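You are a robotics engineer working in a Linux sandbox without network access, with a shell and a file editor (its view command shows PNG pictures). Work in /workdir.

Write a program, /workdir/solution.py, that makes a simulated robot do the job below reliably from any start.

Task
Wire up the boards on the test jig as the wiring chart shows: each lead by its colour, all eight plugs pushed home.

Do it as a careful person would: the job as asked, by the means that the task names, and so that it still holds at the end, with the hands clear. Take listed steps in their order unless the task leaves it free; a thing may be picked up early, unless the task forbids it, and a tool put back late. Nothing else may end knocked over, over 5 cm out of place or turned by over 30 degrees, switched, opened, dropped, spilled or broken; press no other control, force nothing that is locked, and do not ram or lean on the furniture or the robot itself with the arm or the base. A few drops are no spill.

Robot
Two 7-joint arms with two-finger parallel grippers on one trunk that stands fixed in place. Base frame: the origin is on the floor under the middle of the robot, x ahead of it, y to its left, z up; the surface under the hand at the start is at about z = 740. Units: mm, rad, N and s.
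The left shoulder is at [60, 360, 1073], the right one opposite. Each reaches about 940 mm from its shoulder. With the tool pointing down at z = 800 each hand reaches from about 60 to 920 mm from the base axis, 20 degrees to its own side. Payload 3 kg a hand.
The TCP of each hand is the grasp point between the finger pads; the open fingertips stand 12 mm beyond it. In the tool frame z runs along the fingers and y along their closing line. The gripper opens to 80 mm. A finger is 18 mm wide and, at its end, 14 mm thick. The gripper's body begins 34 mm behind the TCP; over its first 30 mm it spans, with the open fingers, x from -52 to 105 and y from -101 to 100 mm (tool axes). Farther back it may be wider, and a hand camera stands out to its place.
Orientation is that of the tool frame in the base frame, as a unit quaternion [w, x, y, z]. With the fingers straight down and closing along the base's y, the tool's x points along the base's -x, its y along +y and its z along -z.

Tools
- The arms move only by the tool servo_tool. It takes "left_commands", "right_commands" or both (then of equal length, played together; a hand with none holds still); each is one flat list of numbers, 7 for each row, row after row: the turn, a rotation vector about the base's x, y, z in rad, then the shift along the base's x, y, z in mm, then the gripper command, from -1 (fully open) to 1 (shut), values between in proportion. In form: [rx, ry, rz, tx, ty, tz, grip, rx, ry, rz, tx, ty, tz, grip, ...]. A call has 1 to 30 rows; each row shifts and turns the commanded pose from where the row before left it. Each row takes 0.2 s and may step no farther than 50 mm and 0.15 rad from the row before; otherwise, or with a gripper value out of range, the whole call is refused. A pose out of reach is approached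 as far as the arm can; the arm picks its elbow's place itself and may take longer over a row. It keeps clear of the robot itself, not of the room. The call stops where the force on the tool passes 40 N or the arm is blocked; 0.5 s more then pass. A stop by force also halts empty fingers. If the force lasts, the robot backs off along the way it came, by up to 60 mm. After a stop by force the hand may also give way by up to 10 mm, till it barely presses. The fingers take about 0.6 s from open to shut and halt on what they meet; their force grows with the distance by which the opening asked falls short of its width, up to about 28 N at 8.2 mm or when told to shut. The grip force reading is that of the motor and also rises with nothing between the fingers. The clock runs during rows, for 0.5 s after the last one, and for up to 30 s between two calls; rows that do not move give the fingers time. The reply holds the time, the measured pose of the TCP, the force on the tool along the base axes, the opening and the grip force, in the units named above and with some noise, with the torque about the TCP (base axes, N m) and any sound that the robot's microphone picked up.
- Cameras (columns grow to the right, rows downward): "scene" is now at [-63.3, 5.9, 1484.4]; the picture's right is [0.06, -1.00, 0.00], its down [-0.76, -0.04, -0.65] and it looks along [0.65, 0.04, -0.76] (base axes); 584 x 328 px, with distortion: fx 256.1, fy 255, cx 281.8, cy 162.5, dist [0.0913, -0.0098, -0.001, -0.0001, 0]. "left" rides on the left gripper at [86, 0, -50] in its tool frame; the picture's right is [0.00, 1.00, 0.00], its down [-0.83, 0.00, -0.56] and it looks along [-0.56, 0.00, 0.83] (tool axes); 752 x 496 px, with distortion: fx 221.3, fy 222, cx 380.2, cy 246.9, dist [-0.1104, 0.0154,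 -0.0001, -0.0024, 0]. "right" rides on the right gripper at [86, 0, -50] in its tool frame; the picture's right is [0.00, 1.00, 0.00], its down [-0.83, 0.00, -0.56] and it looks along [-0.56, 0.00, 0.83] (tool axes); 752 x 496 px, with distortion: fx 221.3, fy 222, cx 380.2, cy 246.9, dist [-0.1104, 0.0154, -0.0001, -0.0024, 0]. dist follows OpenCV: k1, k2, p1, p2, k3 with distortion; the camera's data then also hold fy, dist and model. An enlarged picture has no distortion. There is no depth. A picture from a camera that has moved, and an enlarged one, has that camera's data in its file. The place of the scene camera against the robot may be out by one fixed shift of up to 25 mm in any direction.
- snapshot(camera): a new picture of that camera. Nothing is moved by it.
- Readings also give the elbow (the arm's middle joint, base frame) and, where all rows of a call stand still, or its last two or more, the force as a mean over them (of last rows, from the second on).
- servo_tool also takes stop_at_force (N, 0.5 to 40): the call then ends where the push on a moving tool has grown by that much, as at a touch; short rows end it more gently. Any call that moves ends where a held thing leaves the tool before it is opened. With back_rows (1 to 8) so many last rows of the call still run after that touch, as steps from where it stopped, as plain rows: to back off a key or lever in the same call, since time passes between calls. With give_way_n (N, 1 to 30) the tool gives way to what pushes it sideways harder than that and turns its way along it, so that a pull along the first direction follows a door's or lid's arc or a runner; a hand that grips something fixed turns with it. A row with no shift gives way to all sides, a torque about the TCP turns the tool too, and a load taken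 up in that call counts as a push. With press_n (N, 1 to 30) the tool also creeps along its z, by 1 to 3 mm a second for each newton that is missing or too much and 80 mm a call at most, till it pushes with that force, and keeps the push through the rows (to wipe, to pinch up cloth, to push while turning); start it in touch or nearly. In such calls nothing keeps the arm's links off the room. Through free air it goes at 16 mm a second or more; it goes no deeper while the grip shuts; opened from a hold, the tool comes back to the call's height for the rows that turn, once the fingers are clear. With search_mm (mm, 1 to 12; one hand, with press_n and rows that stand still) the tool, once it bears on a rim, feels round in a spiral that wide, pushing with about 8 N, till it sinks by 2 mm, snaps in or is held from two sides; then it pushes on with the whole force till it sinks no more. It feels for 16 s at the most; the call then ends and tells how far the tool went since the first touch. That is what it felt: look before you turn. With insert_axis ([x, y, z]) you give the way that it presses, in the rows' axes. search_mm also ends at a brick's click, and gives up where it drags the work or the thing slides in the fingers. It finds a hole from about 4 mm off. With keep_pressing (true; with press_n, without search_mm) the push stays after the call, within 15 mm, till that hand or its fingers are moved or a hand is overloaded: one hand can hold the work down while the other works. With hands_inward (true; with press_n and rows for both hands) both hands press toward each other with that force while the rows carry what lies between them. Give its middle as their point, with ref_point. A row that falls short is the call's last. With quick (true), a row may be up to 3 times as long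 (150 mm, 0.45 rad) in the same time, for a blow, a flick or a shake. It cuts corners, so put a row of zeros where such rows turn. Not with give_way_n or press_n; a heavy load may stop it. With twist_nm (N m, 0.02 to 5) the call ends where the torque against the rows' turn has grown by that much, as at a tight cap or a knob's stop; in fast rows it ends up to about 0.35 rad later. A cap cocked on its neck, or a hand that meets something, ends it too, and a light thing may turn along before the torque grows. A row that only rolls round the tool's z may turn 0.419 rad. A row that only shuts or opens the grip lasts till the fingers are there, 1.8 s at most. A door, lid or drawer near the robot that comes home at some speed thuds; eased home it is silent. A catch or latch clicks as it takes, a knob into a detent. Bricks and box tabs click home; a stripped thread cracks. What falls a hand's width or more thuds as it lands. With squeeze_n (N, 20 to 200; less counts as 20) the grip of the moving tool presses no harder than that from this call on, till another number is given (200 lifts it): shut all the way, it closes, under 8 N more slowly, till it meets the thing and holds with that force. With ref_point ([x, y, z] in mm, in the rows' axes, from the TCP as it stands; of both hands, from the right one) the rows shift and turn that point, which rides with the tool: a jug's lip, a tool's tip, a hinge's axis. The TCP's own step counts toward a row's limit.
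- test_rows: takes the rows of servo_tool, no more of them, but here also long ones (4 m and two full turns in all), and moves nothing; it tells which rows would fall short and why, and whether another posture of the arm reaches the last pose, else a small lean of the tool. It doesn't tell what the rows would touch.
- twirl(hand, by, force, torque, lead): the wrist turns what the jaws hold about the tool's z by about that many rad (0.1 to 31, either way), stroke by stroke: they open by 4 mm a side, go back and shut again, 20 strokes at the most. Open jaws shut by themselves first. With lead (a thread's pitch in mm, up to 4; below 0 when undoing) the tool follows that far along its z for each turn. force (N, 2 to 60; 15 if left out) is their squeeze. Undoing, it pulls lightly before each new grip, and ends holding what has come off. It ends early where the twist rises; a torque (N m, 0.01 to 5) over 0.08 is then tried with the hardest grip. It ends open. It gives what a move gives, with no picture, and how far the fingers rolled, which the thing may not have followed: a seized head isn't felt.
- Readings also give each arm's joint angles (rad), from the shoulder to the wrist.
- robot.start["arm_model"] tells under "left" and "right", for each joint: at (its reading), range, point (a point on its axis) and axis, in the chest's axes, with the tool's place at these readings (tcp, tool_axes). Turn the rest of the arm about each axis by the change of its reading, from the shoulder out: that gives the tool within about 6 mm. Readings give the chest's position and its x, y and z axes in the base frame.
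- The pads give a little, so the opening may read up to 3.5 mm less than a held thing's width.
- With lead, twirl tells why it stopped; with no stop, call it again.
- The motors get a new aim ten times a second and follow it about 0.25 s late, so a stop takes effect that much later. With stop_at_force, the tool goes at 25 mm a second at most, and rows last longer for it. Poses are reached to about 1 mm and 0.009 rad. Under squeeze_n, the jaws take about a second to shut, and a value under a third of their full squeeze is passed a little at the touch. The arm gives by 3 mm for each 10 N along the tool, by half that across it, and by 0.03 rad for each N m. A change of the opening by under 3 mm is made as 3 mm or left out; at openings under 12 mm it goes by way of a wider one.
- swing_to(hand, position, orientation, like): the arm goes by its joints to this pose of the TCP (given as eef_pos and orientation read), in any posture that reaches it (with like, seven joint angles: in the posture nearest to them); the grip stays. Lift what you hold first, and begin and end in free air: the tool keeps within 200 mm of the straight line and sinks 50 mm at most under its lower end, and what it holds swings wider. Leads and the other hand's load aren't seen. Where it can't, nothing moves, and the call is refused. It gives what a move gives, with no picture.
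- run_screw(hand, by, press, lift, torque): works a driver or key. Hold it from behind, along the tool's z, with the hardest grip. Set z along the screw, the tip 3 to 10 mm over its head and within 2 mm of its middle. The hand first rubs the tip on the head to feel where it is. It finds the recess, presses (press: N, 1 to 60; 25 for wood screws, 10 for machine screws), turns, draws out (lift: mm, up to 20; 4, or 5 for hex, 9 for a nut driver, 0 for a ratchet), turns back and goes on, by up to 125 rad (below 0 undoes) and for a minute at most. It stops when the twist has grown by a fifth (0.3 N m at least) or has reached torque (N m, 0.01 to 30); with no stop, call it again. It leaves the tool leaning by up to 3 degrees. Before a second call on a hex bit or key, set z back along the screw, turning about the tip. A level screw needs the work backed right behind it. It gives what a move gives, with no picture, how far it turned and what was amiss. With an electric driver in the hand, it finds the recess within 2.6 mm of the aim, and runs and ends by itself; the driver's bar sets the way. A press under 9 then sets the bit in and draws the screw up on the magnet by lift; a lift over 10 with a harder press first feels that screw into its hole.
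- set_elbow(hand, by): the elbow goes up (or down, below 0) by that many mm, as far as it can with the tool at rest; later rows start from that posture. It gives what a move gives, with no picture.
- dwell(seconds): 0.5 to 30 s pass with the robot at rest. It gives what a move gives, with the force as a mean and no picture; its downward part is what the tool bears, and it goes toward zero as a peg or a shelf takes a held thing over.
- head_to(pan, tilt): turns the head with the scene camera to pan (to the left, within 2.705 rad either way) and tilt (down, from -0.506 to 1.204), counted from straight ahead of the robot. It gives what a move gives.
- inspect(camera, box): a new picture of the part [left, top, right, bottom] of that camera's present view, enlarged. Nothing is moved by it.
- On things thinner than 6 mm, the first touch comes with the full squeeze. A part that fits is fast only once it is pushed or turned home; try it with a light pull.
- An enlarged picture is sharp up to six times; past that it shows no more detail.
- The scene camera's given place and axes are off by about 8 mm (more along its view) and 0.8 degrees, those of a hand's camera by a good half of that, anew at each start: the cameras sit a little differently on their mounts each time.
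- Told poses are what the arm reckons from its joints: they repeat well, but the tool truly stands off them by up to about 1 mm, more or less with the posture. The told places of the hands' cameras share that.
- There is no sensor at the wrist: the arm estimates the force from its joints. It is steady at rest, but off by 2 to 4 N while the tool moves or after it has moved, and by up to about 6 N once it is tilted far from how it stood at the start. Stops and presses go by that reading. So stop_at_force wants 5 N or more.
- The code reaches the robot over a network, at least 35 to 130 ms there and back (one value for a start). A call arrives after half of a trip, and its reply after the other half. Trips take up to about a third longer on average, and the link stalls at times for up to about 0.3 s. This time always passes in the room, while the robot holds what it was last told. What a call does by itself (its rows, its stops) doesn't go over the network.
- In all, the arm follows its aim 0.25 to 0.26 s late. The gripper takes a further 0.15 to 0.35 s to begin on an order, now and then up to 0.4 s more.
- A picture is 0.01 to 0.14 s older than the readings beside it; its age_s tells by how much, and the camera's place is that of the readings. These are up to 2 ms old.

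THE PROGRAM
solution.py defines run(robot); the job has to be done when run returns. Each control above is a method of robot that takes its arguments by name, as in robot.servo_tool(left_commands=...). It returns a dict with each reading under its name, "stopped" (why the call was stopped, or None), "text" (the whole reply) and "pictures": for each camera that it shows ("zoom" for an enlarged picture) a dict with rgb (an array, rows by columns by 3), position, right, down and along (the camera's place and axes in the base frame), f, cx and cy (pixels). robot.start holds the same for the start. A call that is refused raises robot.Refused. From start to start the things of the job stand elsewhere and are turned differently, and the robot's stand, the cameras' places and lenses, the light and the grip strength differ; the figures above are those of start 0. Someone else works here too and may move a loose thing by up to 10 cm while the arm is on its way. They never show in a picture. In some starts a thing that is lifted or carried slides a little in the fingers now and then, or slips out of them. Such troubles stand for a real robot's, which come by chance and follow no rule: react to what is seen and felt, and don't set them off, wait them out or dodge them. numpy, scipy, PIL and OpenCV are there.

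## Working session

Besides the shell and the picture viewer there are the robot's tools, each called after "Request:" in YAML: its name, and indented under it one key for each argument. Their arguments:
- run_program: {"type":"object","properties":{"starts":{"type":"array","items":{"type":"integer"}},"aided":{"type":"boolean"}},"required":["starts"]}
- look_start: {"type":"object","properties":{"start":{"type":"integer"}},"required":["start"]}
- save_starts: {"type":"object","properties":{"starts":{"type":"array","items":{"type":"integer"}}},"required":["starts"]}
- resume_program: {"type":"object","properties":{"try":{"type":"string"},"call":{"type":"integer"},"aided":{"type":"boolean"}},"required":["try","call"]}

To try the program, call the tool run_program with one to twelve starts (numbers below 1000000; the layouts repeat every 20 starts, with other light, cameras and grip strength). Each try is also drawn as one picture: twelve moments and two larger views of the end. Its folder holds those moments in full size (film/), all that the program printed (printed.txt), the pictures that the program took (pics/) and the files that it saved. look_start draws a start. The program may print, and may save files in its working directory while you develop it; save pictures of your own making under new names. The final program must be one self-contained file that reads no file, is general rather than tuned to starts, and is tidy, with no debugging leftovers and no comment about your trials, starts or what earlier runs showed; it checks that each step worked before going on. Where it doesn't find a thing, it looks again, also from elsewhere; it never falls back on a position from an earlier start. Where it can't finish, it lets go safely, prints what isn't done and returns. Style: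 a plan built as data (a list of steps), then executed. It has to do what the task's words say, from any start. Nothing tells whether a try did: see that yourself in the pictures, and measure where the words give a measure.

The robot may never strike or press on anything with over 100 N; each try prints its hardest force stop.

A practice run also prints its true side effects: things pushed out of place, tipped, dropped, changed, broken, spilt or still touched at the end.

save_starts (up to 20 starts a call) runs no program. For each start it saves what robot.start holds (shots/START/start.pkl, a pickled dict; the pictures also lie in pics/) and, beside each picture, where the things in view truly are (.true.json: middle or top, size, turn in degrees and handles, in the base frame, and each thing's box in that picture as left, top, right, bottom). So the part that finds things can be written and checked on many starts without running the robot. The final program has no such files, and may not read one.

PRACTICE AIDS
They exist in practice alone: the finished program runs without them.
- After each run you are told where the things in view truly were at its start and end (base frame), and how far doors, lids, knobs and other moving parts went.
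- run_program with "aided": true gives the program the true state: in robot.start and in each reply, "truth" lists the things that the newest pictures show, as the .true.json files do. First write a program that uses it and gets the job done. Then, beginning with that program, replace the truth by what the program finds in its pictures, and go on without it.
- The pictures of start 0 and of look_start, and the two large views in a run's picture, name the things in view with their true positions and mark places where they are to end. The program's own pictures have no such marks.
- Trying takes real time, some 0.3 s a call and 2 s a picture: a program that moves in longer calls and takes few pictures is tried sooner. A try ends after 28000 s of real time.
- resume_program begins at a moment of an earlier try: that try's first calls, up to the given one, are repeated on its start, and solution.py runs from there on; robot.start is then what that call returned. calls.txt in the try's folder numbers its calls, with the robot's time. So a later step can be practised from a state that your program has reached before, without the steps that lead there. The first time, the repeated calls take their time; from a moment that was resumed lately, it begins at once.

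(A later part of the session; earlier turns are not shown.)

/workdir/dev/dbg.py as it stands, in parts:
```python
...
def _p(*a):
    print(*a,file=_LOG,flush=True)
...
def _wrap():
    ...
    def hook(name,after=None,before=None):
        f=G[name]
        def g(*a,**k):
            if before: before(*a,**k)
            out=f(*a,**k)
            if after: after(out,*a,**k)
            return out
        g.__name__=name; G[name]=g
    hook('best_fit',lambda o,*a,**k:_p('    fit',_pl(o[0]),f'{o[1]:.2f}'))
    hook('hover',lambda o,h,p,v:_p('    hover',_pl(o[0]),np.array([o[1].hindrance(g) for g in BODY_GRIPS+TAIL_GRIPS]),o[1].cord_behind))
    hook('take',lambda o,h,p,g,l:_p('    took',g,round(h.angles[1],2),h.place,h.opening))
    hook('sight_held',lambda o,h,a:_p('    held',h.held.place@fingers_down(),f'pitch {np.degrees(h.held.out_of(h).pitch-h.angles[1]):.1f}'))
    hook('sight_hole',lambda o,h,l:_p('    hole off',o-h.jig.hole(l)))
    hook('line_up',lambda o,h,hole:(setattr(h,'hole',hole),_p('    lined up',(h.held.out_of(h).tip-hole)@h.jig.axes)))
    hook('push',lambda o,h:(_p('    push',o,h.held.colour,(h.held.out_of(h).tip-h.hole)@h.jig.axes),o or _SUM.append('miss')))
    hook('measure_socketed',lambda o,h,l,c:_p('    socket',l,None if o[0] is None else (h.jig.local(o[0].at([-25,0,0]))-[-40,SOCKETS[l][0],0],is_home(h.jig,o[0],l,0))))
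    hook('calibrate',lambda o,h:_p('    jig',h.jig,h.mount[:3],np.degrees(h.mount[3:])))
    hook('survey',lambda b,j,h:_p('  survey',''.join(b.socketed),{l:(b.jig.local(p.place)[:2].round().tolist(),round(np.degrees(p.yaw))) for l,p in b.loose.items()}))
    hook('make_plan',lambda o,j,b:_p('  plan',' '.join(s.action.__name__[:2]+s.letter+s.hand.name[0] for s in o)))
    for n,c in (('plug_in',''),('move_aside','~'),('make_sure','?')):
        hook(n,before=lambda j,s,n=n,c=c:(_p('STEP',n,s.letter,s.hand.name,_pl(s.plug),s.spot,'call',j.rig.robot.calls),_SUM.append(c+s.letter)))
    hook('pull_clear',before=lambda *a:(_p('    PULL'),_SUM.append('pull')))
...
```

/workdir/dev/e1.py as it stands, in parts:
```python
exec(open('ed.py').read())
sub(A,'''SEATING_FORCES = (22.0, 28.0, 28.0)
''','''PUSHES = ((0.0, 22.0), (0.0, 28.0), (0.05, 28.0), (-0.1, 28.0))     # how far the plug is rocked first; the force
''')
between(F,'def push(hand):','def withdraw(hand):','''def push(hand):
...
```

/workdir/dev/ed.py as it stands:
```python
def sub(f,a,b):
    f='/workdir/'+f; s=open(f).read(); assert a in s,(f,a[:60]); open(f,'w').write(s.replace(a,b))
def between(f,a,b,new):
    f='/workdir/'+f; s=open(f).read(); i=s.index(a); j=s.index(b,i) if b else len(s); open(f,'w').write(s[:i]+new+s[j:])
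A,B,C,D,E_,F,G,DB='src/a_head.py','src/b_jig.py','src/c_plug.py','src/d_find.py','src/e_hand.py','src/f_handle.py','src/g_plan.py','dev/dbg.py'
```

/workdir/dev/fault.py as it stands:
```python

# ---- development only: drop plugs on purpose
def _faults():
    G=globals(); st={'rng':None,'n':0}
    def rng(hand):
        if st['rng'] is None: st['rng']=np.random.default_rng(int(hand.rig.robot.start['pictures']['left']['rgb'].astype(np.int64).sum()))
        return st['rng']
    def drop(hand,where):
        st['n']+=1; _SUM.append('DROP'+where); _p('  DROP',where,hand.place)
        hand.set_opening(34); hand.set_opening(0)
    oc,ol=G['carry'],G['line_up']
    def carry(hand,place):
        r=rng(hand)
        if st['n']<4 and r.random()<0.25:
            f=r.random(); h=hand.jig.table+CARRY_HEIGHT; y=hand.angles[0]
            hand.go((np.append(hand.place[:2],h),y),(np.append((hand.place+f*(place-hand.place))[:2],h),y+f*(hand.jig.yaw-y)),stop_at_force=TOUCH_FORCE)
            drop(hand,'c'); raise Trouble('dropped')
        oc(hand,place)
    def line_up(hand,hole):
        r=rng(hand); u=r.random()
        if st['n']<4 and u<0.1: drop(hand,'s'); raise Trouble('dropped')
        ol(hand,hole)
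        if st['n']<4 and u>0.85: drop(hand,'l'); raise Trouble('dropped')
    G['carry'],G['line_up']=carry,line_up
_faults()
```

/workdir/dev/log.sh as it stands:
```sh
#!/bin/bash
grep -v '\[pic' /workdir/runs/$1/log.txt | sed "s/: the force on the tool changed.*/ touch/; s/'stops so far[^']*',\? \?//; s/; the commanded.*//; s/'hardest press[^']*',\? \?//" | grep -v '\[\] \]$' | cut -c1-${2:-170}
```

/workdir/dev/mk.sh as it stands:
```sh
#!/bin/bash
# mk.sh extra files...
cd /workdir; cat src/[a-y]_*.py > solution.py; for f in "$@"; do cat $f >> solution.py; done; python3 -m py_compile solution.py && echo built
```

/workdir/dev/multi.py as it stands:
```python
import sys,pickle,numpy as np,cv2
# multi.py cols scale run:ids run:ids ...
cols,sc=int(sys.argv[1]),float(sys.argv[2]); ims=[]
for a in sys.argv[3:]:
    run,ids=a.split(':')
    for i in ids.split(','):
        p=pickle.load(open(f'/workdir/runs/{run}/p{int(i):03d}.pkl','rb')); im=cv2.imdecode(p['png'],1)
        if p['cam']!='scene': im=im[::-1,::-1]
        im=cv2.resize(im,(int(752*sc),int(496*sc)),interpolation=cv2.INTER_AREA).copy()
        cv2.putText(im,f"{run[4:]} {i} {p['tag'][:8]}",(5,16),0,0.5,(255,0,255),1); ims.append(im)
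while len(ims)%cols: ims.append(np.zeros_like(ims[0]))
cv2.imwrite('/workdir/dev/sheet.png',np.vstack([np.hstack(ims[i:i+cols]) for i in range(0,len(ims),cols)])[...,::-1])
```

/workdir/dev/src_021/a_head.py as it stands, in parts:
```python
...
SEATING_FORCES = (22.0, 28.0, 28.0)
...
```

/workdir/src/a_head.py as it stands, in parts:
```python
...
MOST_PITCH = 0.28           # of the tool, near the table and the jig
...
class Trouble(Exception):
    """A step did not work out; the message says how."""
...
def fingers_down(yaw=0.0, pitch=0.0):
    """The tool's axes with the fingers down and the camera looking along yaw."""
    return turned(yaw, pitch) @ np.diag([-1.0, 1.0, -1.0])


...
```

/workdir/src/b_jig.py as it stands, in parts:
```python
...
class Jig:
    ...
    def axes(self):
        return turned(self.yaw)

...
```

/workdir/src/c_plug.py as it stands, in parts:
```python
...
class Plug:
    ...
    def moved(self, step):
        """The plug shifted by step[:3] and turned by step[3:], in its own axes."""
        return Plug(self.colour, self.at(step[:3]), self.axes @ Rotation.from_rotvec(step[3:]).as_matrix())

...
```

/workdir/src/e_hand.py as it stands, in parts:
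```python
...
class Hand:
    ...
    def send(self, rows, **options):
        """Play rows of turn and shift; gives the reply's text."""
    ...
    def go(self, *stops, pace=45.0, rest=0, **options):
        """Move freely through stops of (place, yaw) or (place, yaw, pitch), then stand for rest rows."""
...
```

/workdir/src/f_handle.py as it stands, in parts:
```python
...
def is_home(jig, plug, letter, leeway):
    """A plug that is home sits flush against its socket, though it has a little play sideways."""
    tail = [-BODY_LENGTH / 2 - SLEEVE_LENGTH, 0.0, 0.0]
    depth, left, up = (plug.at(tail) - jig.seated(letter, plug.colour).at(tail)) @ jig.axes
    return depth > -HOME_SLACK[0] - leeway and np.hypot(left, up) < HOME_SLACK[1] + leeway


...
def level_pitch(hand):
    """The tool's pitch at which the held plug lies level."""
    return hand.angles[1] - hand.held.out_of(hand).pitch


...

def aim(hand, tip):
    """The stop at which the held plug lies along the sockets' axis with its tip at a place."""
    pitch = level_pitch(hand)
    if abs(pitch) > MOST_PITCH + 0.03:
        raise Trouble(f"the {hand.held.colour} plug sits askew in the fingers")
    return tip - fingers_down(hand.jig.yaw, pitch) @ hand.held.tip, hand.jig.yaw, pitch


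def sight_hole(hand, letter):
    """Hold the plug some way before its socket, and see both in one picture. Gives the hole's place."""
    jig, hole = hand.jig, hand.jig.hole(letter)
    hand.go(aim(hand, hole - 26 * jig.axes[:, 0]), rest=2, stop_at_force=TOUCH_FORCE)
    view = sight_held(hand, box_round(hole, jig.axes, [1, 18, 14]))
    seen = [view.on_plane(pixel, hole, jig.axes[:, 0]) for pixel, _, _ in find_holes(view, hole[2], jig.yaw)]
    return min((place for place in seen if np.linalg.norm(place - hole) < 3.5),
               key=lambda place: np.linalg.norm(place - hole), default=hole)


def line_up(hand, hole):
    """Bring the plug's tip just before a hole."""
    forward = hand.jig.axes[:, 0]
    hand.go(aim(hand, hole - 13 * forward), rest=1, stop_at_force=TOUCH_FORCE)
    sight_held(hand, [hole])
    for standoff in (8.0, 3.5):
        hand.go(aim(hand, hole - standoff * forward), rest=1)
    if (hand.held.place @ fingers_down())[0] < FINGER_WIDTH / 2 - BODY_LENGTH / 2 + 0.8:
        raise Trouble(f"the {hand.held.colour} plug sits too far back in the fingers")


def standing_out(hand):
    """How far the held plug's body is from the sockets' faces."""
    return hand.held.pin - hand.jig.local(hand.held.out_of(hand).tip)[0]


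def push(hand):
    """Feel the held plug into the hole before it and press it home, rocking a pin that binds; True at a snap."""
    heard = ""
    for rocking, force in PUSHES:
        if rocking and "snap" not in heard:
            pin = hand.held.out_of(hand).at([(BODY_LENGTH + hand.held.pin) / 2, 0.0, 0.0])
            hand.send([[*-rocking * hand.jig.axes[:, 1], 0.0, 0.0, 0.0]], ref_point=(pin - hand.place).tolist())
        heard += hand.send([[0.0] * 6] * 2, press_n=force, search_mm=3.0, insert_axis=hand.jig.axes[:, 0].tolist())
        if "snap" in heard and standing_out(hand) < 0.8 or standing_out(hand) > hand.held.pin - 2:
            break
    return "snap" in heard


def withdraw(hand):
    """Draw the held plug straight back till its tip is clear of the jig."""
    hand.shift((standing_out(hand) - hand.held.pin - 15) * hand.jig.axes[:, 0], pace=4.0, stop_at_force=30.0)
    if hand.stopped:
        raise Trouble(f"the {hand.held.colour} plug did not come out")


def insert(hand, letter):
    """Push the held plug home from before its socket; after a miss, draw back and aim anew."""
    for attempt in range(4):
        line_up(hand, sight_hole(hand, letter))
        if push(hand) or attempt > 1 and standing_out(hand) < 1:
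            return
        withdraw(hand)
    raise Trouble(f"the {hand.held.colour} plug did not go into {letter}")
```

```bash
cd /workdir/runs; for r in 029_start51 029_start69; do grep -h "BIAS\|push\|went since\|Taking\|come out" $r/log.txt | sed -e "s/'stopped in row 2 (.* hand): //; s/the commanded.*//; s/'the .* tool went since the first touch://" | cut -c1-170 | head -52; echo; done; grep -B6 "right hand was stopped" 029_start69/log.txt | cut -c1-250
```

```text
  BIAS 8.0
  [call 74 right [679.8, -171.2, 782.4] F [-1.7, -2.4, 1.6] open 20.4 [ [2.5, -0.5, 0.9]', it sank and bears again, or is held from two sides; 
  [call 75 right [680.2, -170.4, 784.5] F [-5.5, -0.5, -0.2] open 20.4 [ [0.6, 0.8, 1.9]', it sank and bears again, or is held from two sides; 
  [call 77 right [679.9, -170.4, 786.0] F [-2.6, -0.9, -2.2] open 20.4 [ [0.5, -0.2, 2.4]', it sank and bears again, or is held from two sides; 
    push False blue [1.7 0.3 1. ]
  BIAS -8.0
  [call 87 right [678.6, -170.8, 776.4] F [0.0, -0.7, -0.9] open 20.4 [ [2.7, 0.5, 1.4]', it sank and bears again, or is held from two sides; 
  [call 88 right [683.4, -170.8, 778.1] F [-3.1, -1.0, -0.7] open 20.4 [ [4.7, 0.3, 1.7]', 'heard: snap', it sank and bears again, or is held from two sides; 
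    push True blue [ 9.2 -0.2  0.6]
  BIAS 8.0
  [call 115 right [678.1, -98.5, 784.2] F [-1.8, -1.7, 0.3] open 20.1 [ [1.1, -0.9, 1.2]', it sank and bears again, or is held from two sides; 
  [call 116 right [678.3, -98.6, 784.7] F [-1.4, -1.0, 0.0] open 20.1 [ [0.2, 0.1, 0.6]', it sank and bears again, or is held from two sides; 
  [call 118 right [677.9, -98.2, 784.7] F [-2.3, -1.2, 1.3] open 20.1 [ [0.3, 0.3, 1.3]', it sank and bears again, or is held from two sides; 
    push False blue [1.9 0.2 0.4]
  BIAS -8.0
  [call 128 right [680.2, -97.8, 777.4] F [1.9, -0.6, -1.1] open 20.1 [ [5.6, -0.3, 1.9]', it sank and bears again, or is held from two sides; 
  [call 129 right [681.8, -97.8, 777.5] F [-2.4, -1.8, 0.3] open 20.1 [ [1.4, 0.0, 0.0]', 'heard: snap', it sank and bears again, or is held from two sides; 
  [call 130 right [682.4, -97.7, 778.4] F [-2.8, -1.2, 0.0] open 20.1 [ [0.6, 0.0, 1.1]', it sank and bears again, or is held from two sides; 
    push True blue [8.3 0.3 0.7]
  BIAS 5.5
  [call 157 right [677.8, -50.0, 781.5] F [-2.5, 0.1, 0.5] open 13.2 [ [3.2, 0.1, 0.3]', it sank and bears again, or is held from two sides; 
  [call 158 right [678.1, -50.0, 782.0] F [-4.2, -0.9, -1.7] open 13.2 [ [0.2, 0.0, 0.5]', it sank and bears again, or is held from two sides; 
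  [call 160 right [678.1, -50.1, 781.5] F [-2.2, -0.4, 0.0] open 13.2 [ [0.4, -0.1, 0.5]', it sank and bears again, or is held from two sides; 
  [call 162 right [678.7, -50.3, 782.1] F [-12.8, -3.3, -4.9] open 13.2 [ [0.1, -0.2, -0.3]'] ]
    push False green [ 6.4  0.4 -2.5]
## Taking stock again: the green plug did not come out
  BIAS -5.5
  [call 190 right [676.8, -50.3, 777.4] F [-0.1, 0.0, 0.2] open 13.2 [ [4.4, -0.5, 1.1]', it sank and bears again, or is held from two sides; 
  [call 191 right [683.3, -50.0, 778.9] F [-2.3, -0.6, -0.5] open 13.2 [ [6.7, 0.2, 1.5]', 'heard: snap', it sank and bears again, or is held from two sides; 
    push True green [13.9 -0.1  0.6]
  BIAS 5.5
  [call 218 right [676.6, -261.0, 781.8] F [-1.7, -0.1, 0.1] open 13.2 [ [5.7, -0.2, 0.8]', it sank and bears again, or is held from two sides; 
  [call 219 right [676.9, -260.9, 782.3] F [-3.4, -0.5, -0.2] open 13.2 [ [0.3, 0.1, 0.5]', it sank and bears again, or is held from two sides; 
  [call 221 right [677.2, -260.6, 781.7] F [-3.1, -0.5, -0.3] open 13.2 [ [0.3, 0.1, 0.5]', it sank and bears again, or is held from two sides; 
  [call 223 right [677.7, -261.1, 782.8] F [-2.4, -1.8, -0.9] open 13.2 [ [0.2, -0.2, 0.1]', it sank and bears again, or is held from two sides; 
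    push False green [ 5.7 -0.1 -2.2]
## Taking stock again: the green plug did not come out
  BIAS -5.5
  [call 251 right [678.6, -260.7, 777.8] F [1.7, -1.0, -2.5] open 13.2 [ [6.4, 0.4, 2.2]', it sank and bears again, or is held from two sides; 
  [call 252 right [683.8, -260.8, 778.9] F [-3.1, -1.3, -0.1] open 13.2 [ [5.0, 0.0, 1.3]', 'heard: snap', it sank and bears again, or is held from two sides; 
  [call 253 right [683.7, -260.6, 779.7] F [-2.9, -1.7, -0.9] open 13.2 [ [0.0, 0.1, 0.7]', it sank and bears again, or is held from two sides; 
  [call 254 right [683.7, -260.7, 780.1] F [-3.0, -1.7, -1.0] open 13.2 [ [0.0, 0.0, 0.5]', it sank and bears again, or is held from two sides; 
    push True green [12.4 -0.5  0. ]
  BIAS 8.0
  [call 303 left [677.5, 46.2, 783.4] F [-2.1, -0.7, 0.3] open 13.2 [ [1.2, 0.4, 0.6]', it sank and bears again, or is held from two sides; 
  [call 304 left [678.6, 45.8, 785.1] F [-2.4, 0.1, 0.8] open 13.2 [ [0.9, -0.5, 1.6]', it sank and bears again, or is held from two sides; 
  [call 306 left [677.8, 46.3, 784.9] F [-4.6, 0.9, -0.4] open 13.2 [ [0.0, 0.6, 0.9]', it sank and bears again, or is held from two sides; 
  [call 308 left [679.3, 46.8, 788.1] F [-8.6, 2.6, 3.0] open 13.2 [ [0.5, 0.5, 0.8]', it sank and bears again, or is held from two sides; 
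    push False orange [ 3.  -0.6 -0.4]
  BIAS -8.0
  [call 318 left [676.0, 46.3, 776.2] F [-2.2, -1.1, 0.7] open 13.2 [ [2.4, 0.7, 0.9]', it sank and bears again, or is held from two sides; 
  [call 319 left [676.9, 47.2, 776.8] F [-1.4, -2.7, 0.5] open 13.2 [ [0.6, 0.6, 0.5]', it sank and bears again, or is held from two sides; 

## Taking stock again: the right hand was stopped: stopped in row 3 (right hand): the held thing left the tool; 
  BIAS -8.0
  [call 92 right [678.6, -121.3, 778.1] F [-1.5, 1.8, -2.8] open 20.2 [ [3.1, -0.1, 2.2]', it sank and bears again, or is held from two sides; 
  [call 93 right [683.3, -121.3, 780.0] F [-2.3, 1.3, -0.3] open 20.2 [ [4.8, 0.0, 1.9]', 'heard: snap', it sank and bears again, or is held from two sides; 
    push True blue [ 9.3 -0.4  2. ]
  BIAS 8.0
  [call 120 right [679.5, -48.3, 782.8] F [-2.3, -1.9, 0.9] open 20.4 [ [2.2, 0.1, 1.2]', it sank and bears again, or is held from two sides; 
  [call 121 right [680.5, -48.3, 785.9] F [-2.4, 0.8, -1.4] open 20.4 [ [0.9, 0.1, 3.1]', it sank and bears again, or is held from two sides; 
  [call 123 right [680.1, -49.3, 785.9] F [-4.0, 0.6, 2.2] open 20.2 [ [0.5, -1.1, 0.9]', it sank and bears again, or is held from two sides; 
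  [call 125 right [694.0, -48.3, 798.9] F [-13.6, 4.5, 1.0] open 20.3 [ [13.0, 0.9, 10.8]'] ]
    push False blue [13.9 -0.4 10.2]
## Taking stock again: the blue plug sits askew in the fingers
  BIAS -8.0
  [call 156 right [677.6, -48.4, 776.3] F [-0.8, 0.0, -0.8] open 20.4 [ [3.2, -0.2, 1.8]', it sank and bears again, or is held from two sides; 
  [call 157 right [682.7, -48.0, 779.1] F [-1.5, 1.6, -0.9] open 20.4 [ [4.8, 0.4, 2.7]', 'heard: snap', it sank and bears again, or is held from two sides; 
    push True blue [9.7 0.1 2.3]
  BIAS 5.5
  [call 204 right [676.4, 0.0, 782.3] F [-0.4, -0.2, -1.6] open 13.2 [ [2.8, 0.8, -0.2]', it sank and bears again, or is held from two sides; 
  [call 205 right [676.9, 0.0, 782.6] F [-2.3, 1.1, -0.4] open 13.2 [ [0.5, -0.1, 0.3]', it sank and bears again, or is held from two sides; 
  [call 207 right [676.8, 0.0, 782.0] F [-1.1, 1.4, 0.5] open 13.2 [ [0.6, 0.0, 0.6]', it sank and bears again, or is held from two sides; 
  [call 209 right [677.8, 0.1, 783.0] F [-2.6, -0.2, -3.5] open 13.2 [ [0.2, -0.1, -0.2]', it sank and bears again, or is held from two sides; 
    push False green [ 6.9 -0.1 -3. ]
  BIAS -5.5
  [call 219 right [677.8, -0.4, 778.7] F [-0.9, 2.2, -1.9] open 13.2 [ [8.8, 0.3, 2.8]', it sank and bears again, or is held from two sides; 
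  [call 220 right [679.1, -0.6, 781.9] F [-1.5, 1.9, -0.7] open 13.2 [ [1.3, 0.0, 3.1]', it sank and bears again, or is held from two sides; 
  [call 222 right [684.1, -0.5, 781.3] F [-2.8, 1.1, 0.6] open 13.2 [ [5.5, -0.3, 0.5]', 'heard: snap', it sank and bears again, or is held from two sides; 
    push True green [15.4  0.8  2.8]
  BIAS 5.5
  [call 249 right [677.4, -211.0, 781.6] F [-2.0, 0.2, 0.2] open 13.4 [ [3.3, 0.3, 0.3]', it sank and bears again, or is held from two sides; 
  [call 250 right [677.9, -210.9, 781.6] F [-2.4, 0.7, 0.5] open 13.4 [ [0.5, 0.0, 0.0]', it sank and bears again, or is held from two sides; 
  [call 252 right [678.1, -211.0, 780.8] F [0.0, 1.9, -0.4] open 13.4 [ [0.3, -0.1, 0.2]', it sank and bears again, or is held from two sides; 
  [call 254 right [679.2, -211.1, 780.9] F [-2.6, 1.2, -0.4] open 13.4 [ [0.4, -0.2, -0.6]', it sank and bears again, or is held from two sides; 
    push False green [ 6.8 -0.  -4.9]
  BIAS -5.5
  [call 264 right [678.1, -211.6, 776.0] F [-2.7, 0.4, -1.2] open 13.4 [ [6.8, 0.1, 1.7]', it sank and bears again, or is held from two sides; 
  [call 265 right [685.3, -211.3, 777.9] F [-2.2, 1.3, 0.2] open 13.4 [ [7.3, 0.3, 2.1]', 'heard: snap', it sank and bears again, or is held from two sides; 
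    push True green [14.7 -0.2  1.8]
  BIAS 8.0
  [call 295 left [678.7, 96.8, 783.3] F [-3.0, -1.2, -1.2] open 13.4 [ [2.0, 1.3, 1.0]', it sank and bears again, or is held from two sides; 
  [call 296 left [678.8, 97.1, 783.8] F [-1.5, -0.3, -0.9] open 13.4 [ [0.2, 0.3, 0.5]', it sank and bears again, or is held from two sides; 
  [call 298 left [677.6, 97.6, 783.8] F [-3.8, 0.4, -0.6] open 13.4 [ [-0.4, 0.5, 0.9]', it sank and bears again, or is held from two sides; 
  [call 300 left [679.6, 98.2, 787.3] F [-5.7, 0.5, 1.6] open 13.4 [ [0.5, 0.5, 1.4]', it sank and bears again, or is held from two sides; 
    push False orange [ 2.3 -0.5  1. ]
  BIAS -8.0
  [call 310 left [677.4, 96.2, 775.4] F [-2.2, 2.2, 0.0] open 13.4 [ [2.4, 0.1, 1.0]', it sank and bears again, or is held from two sides; 
  [call 311 left [678.5, 96.5, 776.4] F [-1.3, 0.6, 0.0] open 13.4 [ [0.9, 0.7, 0.8]', it sank and bears again, or is held from two sides; 
  [call 313 left [678.1, 97.1, 775.8] F [-3.0, -0.1, -1.0] open 13.4 [ [0.0, 0.6, 0.6]', it sank and bears again, or is held from two sides; 
  [call 315 left [684.0, 96.1, 779.5] F [-2.3, 1.2, -0.6] open 13.4 [ [5.7, -1.1, 1.4]', 'heard: snap', it sank and bears again, or is held from two sides; 
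    push True orange [ 9.8 -0.1  0.2]
  BIAS 8.0
  [call 343 left [678.4, 154.1, 783.3] F [-2.0, 0.5, -0.4] open 13.4 [ [1.6, 0.5, 0.6]', it sank and bears again, or is held from two sides; 
  [call 344 left [678.7, 154.5, 784.2] F [-3.4, -0.3, 0.4] open 13.4 [ [0.4, 0.4, 0.6]', it sank and bears again, or is held from two sides; 

  [pic 22 right look_from_both_sides call 59 t 83.6]
    fit blue [586.6 -31.9 746.9] y-31 p-0 0.98
  [pic 23 right hover call 61 t 85.7]
    hover blue [586.6 -31.8 746.9] y-31 p-0 [0. 0. 0. 0. 0. 0. 0. 0. 0. 0. 0. 0.] False
    took (-2.0, 7.0) 0.0 [585.5 -30.9 753.8] 20.3
  [call 66 right [604.6, -60.4, 798.1] F [0.0, 2.4, 0.3] open 0.0 ['stopped in row 3 (right hand): the held thing left the tool; the commanded pose is now the measured one'] ]
## Taking stock again: the right hand was stopped: stopped in row 3 (right hand): the held thing left the tool; the commanded pose is now the measured one
--
  [pic 129 right look_from_both_sides call 547 t 1165.3]
  [pic 130 right look_from_both_sides call 549 t 1167.3]
    fit green [ 684.5 -211.   771.9] y-0 p-0 1.00
    socket K (array([0.1, 0.4, 0.2]), np.True_)
  [swing right [-0.222, -0.382, 0.211, 2.492, 0.094, 1.028, -0.075] [22.0, -333.9, 1396.1] None ]
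## All eight plugs are home.
## ~G J (right hand was stopped: stopped in row) J b-8 H b+8 miss (blue plug sits askew in fingers) H b-8 G pull G b+6 miss b-6 K b+6 miss b-6 E b+8 miss b-8 D b+8 miss b-8 miss b+8 miss b-8 C b+8 miss b-8 miss b+8 miss b-8 A b+8 miss b-8 ?A ?C ?D ?E
```

```bash
cd /workdir/dev; cat > e3.py <<'E'
exec(open('ed.py').read())
between(A,'PUSHES = ','HOME_SLACK','''SEATING_FORCES = (22.0, 28.0, 28.0)
PIN_TILTS = (0.025, 0.09, -0.03, 0.05)      # upward, at each push in turn: a pin that points down binds soonest
''')
between(F,'def push(hand):','def withdraw(hand):','''def push(hand):
    """Feel the held plug into the hole before it and press it home; True if it was heard to snap."""
    heard = ""
    for force in SEATING_FORCES:
        heard += hand.send([[0.0] * 6] * 2, press_n=force, search_mm=3.0, insert_axis=hand.jig.axes[:, 0].tolist())
        if "snap" in heard and standing_out(hand) < 0.8 or standing_out(hand) > hand.held.pin - 2:
            break
    return "snap" in heard


''')
between(F,'def aim(hand, tip):','def sight_hole','''def aim(hand, tip, tilt=0.0):
    """The stop at which the held plug has its tip at a place and lies along the sockets' axis, but for a tilt."""
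    if abs(level_pitch(hand)) > MOST_PITCH + 0.03:
        raise Trouble(f"the {hand.held.colour} plug sits askew in the fingers")
    pitch = level_pitch(hand) + tilt
    return tip - fingers_down(hand.jig.yaw, pitch) @ hand.held.tip, hand.jig.yaw, pitch


''')
sub(F,'def line_up(hand, hole):','def line_up(hand, hole, tilt):')
sub(F,'hand.go(aim(hand, hole - standoff * forward), rest=1)','hand.go(aim(hand, hole - standoff * forward, tilt), rest=1)')
sub(F,'''    for attempt in range(4):
        line_up(hand, sight_hole(hand, letter))
''','''    for attempt, tilt in enumerate(PIN_TILTS):
        line_up(hand, sight_hole(hand, letter), tilt)
''')
sub(DB,"hook('line_up',lambda o,h,hole:","hook('line_up',lambda o,h,hole,t:")
sub('dev/fault.py','def line_up(hand,hole):','def line_up(hand,hole,tilt):')
sub('dev/fault.py','ol(hand,hole)','ol(hand,hole,tilt)')
E
python3 e3.py
cat > fault2.py <<'E'

# ---- development only: misjudge the held plug's pitch on purpose
def _faults2():
    G=globals(); ol=G['line_up']; st={'n':0}
    def line_up(hand,hole,tilt):
        ol(hand,hole,tilt)
        if tilt==PIN_TILTS[0]: st['n']+=1
        b=np.radians(4)*(1 if (st['n']+int(hand.rig.robot.start['left_eef_pos'][0]))%2 else -1)
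        tip=hand.held.tip; p=hand.held.moved([0,0,0,0,-b,0]); p.place=p.place+tip-p.tip; hand.held=p
        _p('  BIAS',np.degrees(b)); _SUM.append('b%+.0f'%np.degrees(b))
        for s in (6.0,3.5): hand.go(aim(hand,hole-s*hand.jig.axes[:,0],tilt),rest=1)
    G['line_up']=line_up
_faults2()
E
./mk.sh dev/dbg.py dev/fault2.py
```

```text
built
```

Request:
run_program:
  starts: [69,74,78,82]

```text
start 69: the program ran to its end; ended at 1015 s after 580 calls; force stops 0; side effects: none; picture: runs/030_start69/film.png
truly, at the start (base frame, mm): yellow lead middle [482.0, 308.0, 743.0]; yellow plug middle [581.0, 274.0, 747.0], turned -129.0 degrees; yellow plug middle [536.0, 218.0, 747.0], turned -129.0 degrees; orange lead middle [555.0, 143.0, 743.0]; orange plug middle [656.0, 173.0, 747.0], turned -93.0 degrees; orange plug middle [651.0, 101.0, 747.0], turned -93.0 degrees; blue lead middle [520.0, 50.0, 743.0]; blue plug middle [623.0, 30.0, 747.0], turned -121.0 degrees; blue plug middle [586.0, -31.0, 747.0], turned -121.0 degrees; green lead middle [457.0, -150.0, 743.0]; green plug middle [553.0, -102.0, 747.0], turned -83.0 degrees; green plug middle [562.0, -173.0, 747.0], turned -83.0 degrees; cloth middle [599.0, -526.0, 760.0], its own corners [[507.0, -492.0, 753.0], [544.0, -540.0, 741.0], [655.0, -621.0, 743.0], [600.0, -452.0, 741.0]], 23% lying open
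truly, at the end (base frame, mm): yellow lead middle [589.0, 264.0, 757.0]; yellow plug middle [684.0, 324.0, 773.0], turned -90.0 degrees; yellow plug middle [684.0, 204.0, 771.0], turned -90.0 degrees; orange lead middle [587.0, 125.0, 758.0]; orange plug middle [685.0, 154.0, 772.0], turned -90.0 degrees; orange plug middle [684.0, 96.0, 773.0], turned -90.0 degrees; blue lead middle [575.0, -103.0, 755.0]; blue plug middle [649.0, -46.0, 754.0], turned -85.0 degrees; blue plug middle [685.0, -121.0, 772.0], turned -90.0 degrees; green lead middle [601.0, -107.0, 762.0]; green plug middle [687.0, 0.0, 772.0], turned -90.0 degrees; green plug middle [687.0, -211.0, 772.0], turned -91.0 degrees; cloth middle [599.0, -526.0, 760.0], its own corners [[507.0, -492.0, 753.0], [544.0, -540.0, 741.0], [655.0, -621.0, 743.0], [600.0, -452.0, 741.0]], 23% lying open
Not done, or not seen to be home: blue in H
~G J b-4 H b+4 miss (blue plug was not made out in fing) H H H H D b-4 miss b-4 miss b-4 E b+4 C b-4 A b+4 H K b-4 G pull (fingers did not shut on green plug) G pull H H G pull G b+4 miss (green plug did not come out) G b-4 miss b-4 ?K ?J ?G ?E ?D ?C ?A | t 1012.1 pics 154 elbow 367.1

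start 74: the program ran to its end; ended at 586 s after 340 calls; force stops 0; side effects: none; picture: runs/030_start74/film.png
truly, at the start (base frame, mm): yellow lead middle [548.0, 239.0, 743.0]; yellow plug middle [641.0, 290.0, 747.0], turned -81.0 degrees; yellow plug middle [652.0, 218.0, 747.0], turned -81.0 degrees; orange lead middle [566.0, 120.0, 743.0]; orange plug middle [668.0, 94.0, 747.0], turned -124.0 degrees; orange plug middle [628.0, 34.0, 747.0], turned -124.0 degrees; blue lead middle [534.0, -85.0, 743.0]; blue plug middle [636.0, -59.0, 747.0], turned -96.0 degrees; blue plug middle [629.0, -131.0, 747.0], turned -96.0 degrees; green lead middle [509.0, -256.0, 743.0]; green plug middle [597.0, -195.0, 747.0], turned -74.0 degrees; green plug middle [616.0, -264.0, 747.0], turned -74.0 degrees; wiring chart middle [948.0, -28.0, 873.0], turned -89.0 degrees
truly, at the end (base frame, mm): yellow lead middle [639.0, 214.0, 757.0]; yellow plug middle [734.0, 273.0, 773.0], turned -90.0 degrees; yellow plug middle [734.0, 154.0, 771.0], turned -91.0 degrees; orange lead middle [637.0, 75.0, 757.0]; orange plug middle [734.0, 103.0, 773.0], turned -90.0 degrees; orange plug middle [734.0, 45.0, 771.0], turned -90.0 degrees; blue lead middle [637.0, -135.0, 756.0]; blue plug middle [734.0, -98.0, 773.0], turned -90.0 degrees; blue plug middle [734.0, -172.0, 771.0], turned -90.0 degrees; green lead middle [652.0, -155.0, 763.0]; green plug middle [737.0, -51.0, 772.0], turned -90.0 degrees; green plug middle [737.0, -261.0, 772.0], turned -90.0 degrees; cloth middle [649.0, -576.0, 760.0], its own corners [[557.0, -542.0, 753.0], [593.0, -591.0, 741.0], [705.0, -672.0, 743.0], [649.0, -502.0, 741.0]], 23% lying open
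All eight plugs are home.
~G J b-4 H b+4 G b-4 K b+4 miss b+4 E b-4 D b+4 C b-4 A b+4 miss b+4 ?A ?C ?D ?E ?G ?H ?J ?K | t 583.4 pics 96 elbow 372.2

start 78: the program ran to its end; ended at 679 s after 382 calls; force stops 0; side effects: none; picture: runs/030_start78/film.png
truly, at the start (base frame, mm): yellow lead middle [546.0, 281.0, 743.0]; yellow plug middle [641.0, 326.0, 747.0], turned -84.0 degrees; yellow plug middle [649.0, 255.0, 747.0], turned -84.0 degrees; orange lead middle [552.0, 61.0, 743.0]; orange plug middle [649.0, 101.0, 747.0], turned -88.0 degrees; orange plug middle [653.0, 29.0, 747.0], turned -88.0 degrees; blue lead middle [546.0, -32.0, 743.0]; blue plug middle [650.0, -17.0, 747.0], turned -102.0 degrees; blue plug middle [636.0, -87.0, 747.0], turned -102.0 degrees; green lead middle [500.0, -194.0, 743.0]; green plug middle [605.0, -174.0, 747.0], turned -99.0 degrees; green plug middle [594.0, -245.0, 747.0], turned -99.0 degrees; cloth middle [599.0, -576.0, 760.0], its own corners [[507.0, -542.0, 753.0], [544.0, -590.0, 741.0], [655.0, -671.0, 743.0], [600.0, -502.0, 741.0]], 23% lying open; wiring chart middle [891.0, 57.0, 873.0], turned -90.0 degrees
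truly, at the end (base frame, mm): yellow lead middle [589.0, 214.0, 756.0]; yellow plug middle [684.0, 274.0, 771.0], turned -91.0 degrees; yellow plug middle [685.0, 154.0, 772.0], turned -90.0 degrees; orange lead middle [587.0, 74.0, 757.0]; orange plug middle [684.0, 104.0, 771.0], turned -90.0 degrees; orange plug middle [684.0, 46.0, 773.0], turned -90.0 degrees; blue lead middle [587.0, -135.0, 756.0]; blue plug middle [684.0, -98.0, 772.0], turned -90.0 degrees; blue plug middle [684.0, -171.0, 771.0], turned -90.0 degrees; green lead middle [601.0, -155.0, 762.0]; green plug middle [687.0, -50.0, 772.0], turned -90.0 degrees; green plug middle [687.0, -261.0, 772.0], turned -91.0 degrees; cloth middle [599.0, -576.0, 760.0], its own corners [[507.0, -542.0, 753.0], [544.0, -590.0, 741.0], [655.0, -671.0, 743.0], [600.0, -502.0, 741.0]], 23% lying open
All eight plugs are home.
~G J b-4 H b+4 miss b+4 miss (blue plug did not come out) ?H b-4 E b+4 D b-4 C b+4 miss b+4 A b-4 G b+4 miss b+4 K b-4 ?K ?J ?H ?G ?E ?D ?C ?A | t 676.1 pics 105 elbow 369.1

start 82: the program ran to its end; ended at 570 s after 343 calls; force stops 0; side effects: none; picture: runs/030_start82/film.png
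truly, at the start (base frame, mm): yellow lead middle [480.0, 251.0, 743.0]; yellow plug middle [580.0, 286.0, 747.0], turned -91.0 degrees; yellow plug middle [579.0, 214.0, 747.0], turned -90.0 degrees; orange lead middle [577.0, 56.0, 743.0]; orange plug middle [660.0, 121.0, 747.0], turned -72.0 degrees; orange plug middle [682.0, 52.0, 747.0], turned -72.0 degrees; blue lead middle [541.0, -35.0, 743.0]; blue plug middle [643.0, -7.0, 747.0], turned -95.0 degrees; blue plug middle [636.0, -79.0, 747.0], turned -95.0 degrees; green lead middle [542.0, -160.0, 743.0]; green plug middle [644.0, -127.0, 747.0], turned -91.0 degrees; green plug middle [642.0, -199.0, 747.0], turned -91.0 degrees; cloth middle [649.0, -526.0, 760.0], its own corners [[557.0, -492.0, 753.0], [594.0, -540.0, 741.0], [705.0, -621.0, 743.0], [650.0, -452.0, 741.0]], 23% lying open
truly, at the end (base frame, mm): yellow lead middle [639.0, 264.0, 757.0]; yellow plug middle [735.0, 324.0, 772.0], turned -91.0 degrees; yellow plug middle [735.0, 204.0, 772.0], turned -90.0 degrees; orange lead middle [637.0, 127.0, 757.0]; orange plug middle [734.0, 154.0, 773.0], turned -90.0 degrees; orange plug middle [734.0, 96.0, 771.0], turned -90.0 degrees; blue lead middle [637.0, -85.0, 757.0]; blue plug middle [734.0, -48.0, 772.0], turned -90.0 degrees; blue plug middle [734.0, -121.0, 772.0], turned -90.0 degrees; green lead middle [652.0, -106.0, 762.0]; green plug middle [737.0, 0.0, 772.0], turned -90.0 degrees; green plug middle [737.0, -211.0, 772.0], turned -90.0 degrees; cloth middle [649.0, -526.0, 760.0], its own corners [[557.0, -492.0, 753.0], [594.0, -540.0, 741.0], [705.0, -621.0, 743.0], [650.0, -452.0, 741.0]], 23% lying open
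All eight plugs are home.
~G J b+4 H b-4 C b+4 miss b+4 A b-4 D b+4 E b-4 G b+4 miss b+4 K b-4 ?K ?J ?H ?G ?E ?D ?C ?A | t 567.7 pics 96 elbow 363.8
```

```bash
cd /workdir/runs/030_start69; awk '/STEP plug_in H/{n++} n>=1 && n<=5' log.txt | grep -v "swing\|look_from" | sed -e "s/'stopped in row 2 (.* hand): //; s/the commanded.*//; s/'the .* tool went since the first touch://" | cut -c1-200 | head -75
```

```text
STEP plug_in H right blue [620.9  21.4 746.6] y24 p-0 [619.3 -43.9 747. ] call 82
    fit blue [621.   21.9 747.1] y24 p-0 1.00
  [pic 30 right hover call 88 t 133.9]
    hover blue [620.9  21.9 747.1] y24 p-0 [0. 0. 0. 0. 0. 0. 0. 0. 0. 0. 0. 0.] False
    took (-2.0, 7.0) -0.01 [619.4  20.4 753.6] 20.4
  [pic 31 right sight_held call 95 t 147.8]
    fit blue [649.2 -48.5 771.9] y-0 p0 0.97
    held [ 1.7  0.  -6.2] pitch 0.6
    hole off [-0.  -0.4 -0.1]
  [pic 32 right sight_held call 97 t 149.3]
    fit blue [662.1 -48.6 770.9] y-0 p-0 0.99
    held [ 1.7  0.1 -6.3] pitch 0.6
    lined up [-2.8 -0.5  0.3]
  BIAS 4.0
  [call 102 right [679.0, -48.3, 781.9] F [-2.8, 0.1, -0.6] open 20.4 [ [3.4, 0.0, 2.5]', it sank and bears again, or is held from two sides; 
  [call 103 right [680.1, -48.4, 785.7] F [-2.0, 2.9, -3.1] open 20.4 [ [1.0, -0.1, 3.4]', it sank and bears again, or is held from two sides; 
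  [call 104 right [739.3, -50.6, 806.9] F [0.0, 0.5, 2.5] open 20.5 [ [59.7, -2.3, 21.1]'] ]
    push False blue [63.1 -1.8 22.5]
  [pic 33 right sight_held call 107 t 193.8]
    fit blue [643.5 -47.1 770.3] y0 p-15 0.27
## Taking stock again: the blue plug was not made out in the fingers
  [call 109 right [645.0, -48.4, 767.7] F [1.5, 1.5, -0.3] open 20.3 ['stopped in row 1 (right hand): the force on the tool changed by as much as was asked; 
  [pic 34 right survey call 115 t 204.4]
  [pic 35 right survey call 116 t 204.4]
  survey J {'A': ([-118.0, 217.0], -41), 'C': ([-164.0, 161.0], -40), 'D': ([-44.0, 116.0], -2), 'E': ([-49.0, 44.0], -3), 'H': ([-73.0, -103.0], 30), 'G': ([-173.0, -132.0], 16), 'K': ([-142.0, -228.
  plan plHr plGr plKr plEl plDl plCl plAl maKr maJr maHr maGr maEl maDl maCl maAl
STEP plug_in H right blue [626.4 -47.  746.9] y30 p-1 [629.3 -43.9 747. ] call 116
    fit blue [623.5 -43.1 757. ] y13 p-42 1.00
  [pic 38 right hover call 122 t 214.9]
    hover blue [623.6 -43.2 757. ] y14 p-43 [0. 0. 0. 0. 0. 0. 0. 0. 0. 0. 0. 0.] False
    took (-2.0, 7.0) 0.0 [622.2 -43.9 765.6] 20.7
  [call 128 right [629.8, -43.7, 760.4] F [-0.9, 0.6, 2.2] open 20.6 ['stopped in row 1 (right hand): the force on the tool changed by as much as was asked; 
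  [pic 39 right survey call 134 t 233.7]
  [pic 40 right survey call 135 t 233.7]
  survey J {'A': ([-119.0, 217.0], -41), 'C': ([-164.0, 161.0], -40), 'D': ([-44.0, 116.0], -2), 'E': ([-49.0, 44.0], -3), 'H': ([-62.0, -105.0], 17), 'G': ([-173.0, -132.0], 15), 'K': ([-142.0, -228.
  plan plHr plGr plKr plEl plDl plCl plAl maKr maJr maHr maGr maEl maDl maCl maAl
STEP plug_in H right blue [637.8 -48.5 746.9] y17 p-1 [639.3 -43.9 747. ] call 135
    fit blue [636.3 -44.4 756.3] y5 p-40 1.00
  [pic 43 right hover call 141 t 243.9]
    hover blue [636.3 -44.4 756.2] y5 p-40 [0. 0. 0. 0. 0. 0. 0. 0. 0. 0. 0. 0.] False
    took (-2.0, 7.0) -0.0 [634.6 -44.6 764.4] 20.5
  [call 147 right [640.2, -43.6, 759.6] F [1.2, 1.8, -0.2] open 20.5 ['stopped in row 1 (right hand): the force on the tool changed by as much as was asked; 
  [pic 44 right survey call 153 t 262.3]
  [pic 45 right survey call 154 t 262.3]
  survey J {'A': ([-118.0, 217.0], -41), 'C': ([-163.0, 161.0], -40), 'D': ([-44.0, 116.0], -2), 'E': ([-49.0, 44.0], -3), 'H': ([-52.0, -104.0], 22), 'G': ([-173.0, -132.0], 16), 'K': ([-142.0, -228.
  plan plHr plGr plKr plEl plDl plCl plAl maKr maJr maHr maGr maEl maDl maCl maAl
STEP plug_in H right blue [647.  -47.8 746.9] y22 p-0 [639.3 -43.9 747. ] call 154
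    fit blue [644.8 -44.  756.1] y5 p-40 1.00
  [pic 48 right hover call 160 t 272.7]
    hover blue [644.8 -43.9 756.1] y5 p-40 [0. 0. 0. 0. 0. 0. 0. 0. 0. 0. 0. 0.] False
    took (-2.0, 7.0) -0.0 [643.1 -43.7 764. ] 20.6
  [call 166 right [639.9, -43.8, 759.1] F [0.7, 0.9, 0.9] open 20.6 ['stopped in row 1 (right hand): the force on the tool changed by as much as was asked; 
  [pic 49 right survey call 172 t 291.1]
  [pic 50 right survey call 173 t 291.1]
  survey J {'A': ([-118.0, 217.0], -41), 'C': ([-164.0, 161.0], -40), 'D': ([-44.0, 116.0], -2), 'E': ([-49.0, 44.0], -3), 'H': ([-53.0, -104.0], 13), 'G': ([-173.0, -131.0], 17), 'K': ([-142.0, -227.
  plan plHr plGr plKr plEl plDl plCl plAl maKr maJr maHr maGr maEl maDl maCl maAl
STEP plug_in H right blue [646.3 -47.9 746.9] y13 p-1 [639.3 -43.9 747. ] call 173
    fit blue [645.1 -44.4 754.9] y3 p-37 1.00
  [pic 53 right hover call 179 t 301.9]
    hover blue [645.  -44.4 754.9] y3 p-37 [0. 0. 0. 0. 0. 0. 0. 0. 0. 0. 0. 0.] False
    took (-2.0, 7.0) 0.0 [643.5 -44.  762.4] 20.6
  [call 185 right [638.9, -43.8, 758.4] F [0.3, 1.9, 1.5] open 20.6 ['stopped in row 1 (right hand): the force on the tool changed by as much as was asked; 
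  [pic 54 right survey call 191 t 320.8]
  [pic 55 right survey call 192 t 320.8]
  survey J {'A': ([-119.0, 217.0], -41), 'C': ([-164.0, 161.0], -40), 'D': ([-44.0, 116.0], -2), 'E': ([-49.0, 44.0], -3), 'H': ([-53.0, -105.0], 21), 'G': ([-173.0, -132.0], 17), 'K': ([-142.0, -228.
  plan plDl plEl plCl plAl plHr plGr plKr maKr maJr maHr maGr maEl maDl maCl maAl
STEP plug_in D left orange [655.  172.4 746.6] y-2 p-1 [639.3 156.1 747. ] call 195
    fit orange [656.1 173.8 747. ] y-3 p-0 1.00
  [pic 58 left hover call 201 t 337.4]
    hover orange [656.1 173.9 747. ] y-3 p0 [0. 0. 0. 0. 0. 0. 0. 0. 0. 0. 0. 0.] False
    took (-2.0, 7.0) -0.01 [653.9 174.  753.7] 13.4
  [pic 59 left sight_held call 208 t 349.5]
    fit orange [648.8 156.3 772.1] y-0 p1 0.92
    held [ 2.   1.3 -6.7] pitch 1.4
    hole off [-0.   0.3  0.1]
```

```bash
cd /workdir/dev; python3 multi.py 3 0.6 030_start69:32,33,35,36,37,38,41,46,51; grep -h "call 104 \|call 10[23] " ../runs/030_start69/log.txt | cut -c1-400; sed -n '104,106p' ../runs/030_start69/calls.txt | cut -c1-300
```

```text
  [call 102 right [679.0, -48.3, 781.9] F [-2.8, 0.1, -0.6] open 20.4 ['the right tool went since the first touch: [3.4, 0.0, 2.5]', 'stopped in row 2 (right hand): it sank and bears again, or is held from two sides; the commanded pose is now t'] ]
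  [call 103 right [680.1, -48.4, 785.7] F [-2.0, 2.9, -3.1] open 20.4 ['the right tool went since the first touch: [1.0, -0.1, 3.4]', 'stopped in row 2 (right hand): it sank and bears again, or is held from two sides; the commanded pose is now t'] ]
  [call 104 right [739.3, -50.6, 806.9] F [0.0, 0.5, 2.5] open 20.5 ['the right tool went since the first touch: [59.7, -2.3, 21.1]'] ]
104 187.0 s servo_tool
105 191.6 s servo_tool
106 193.8 s servo_tool
```

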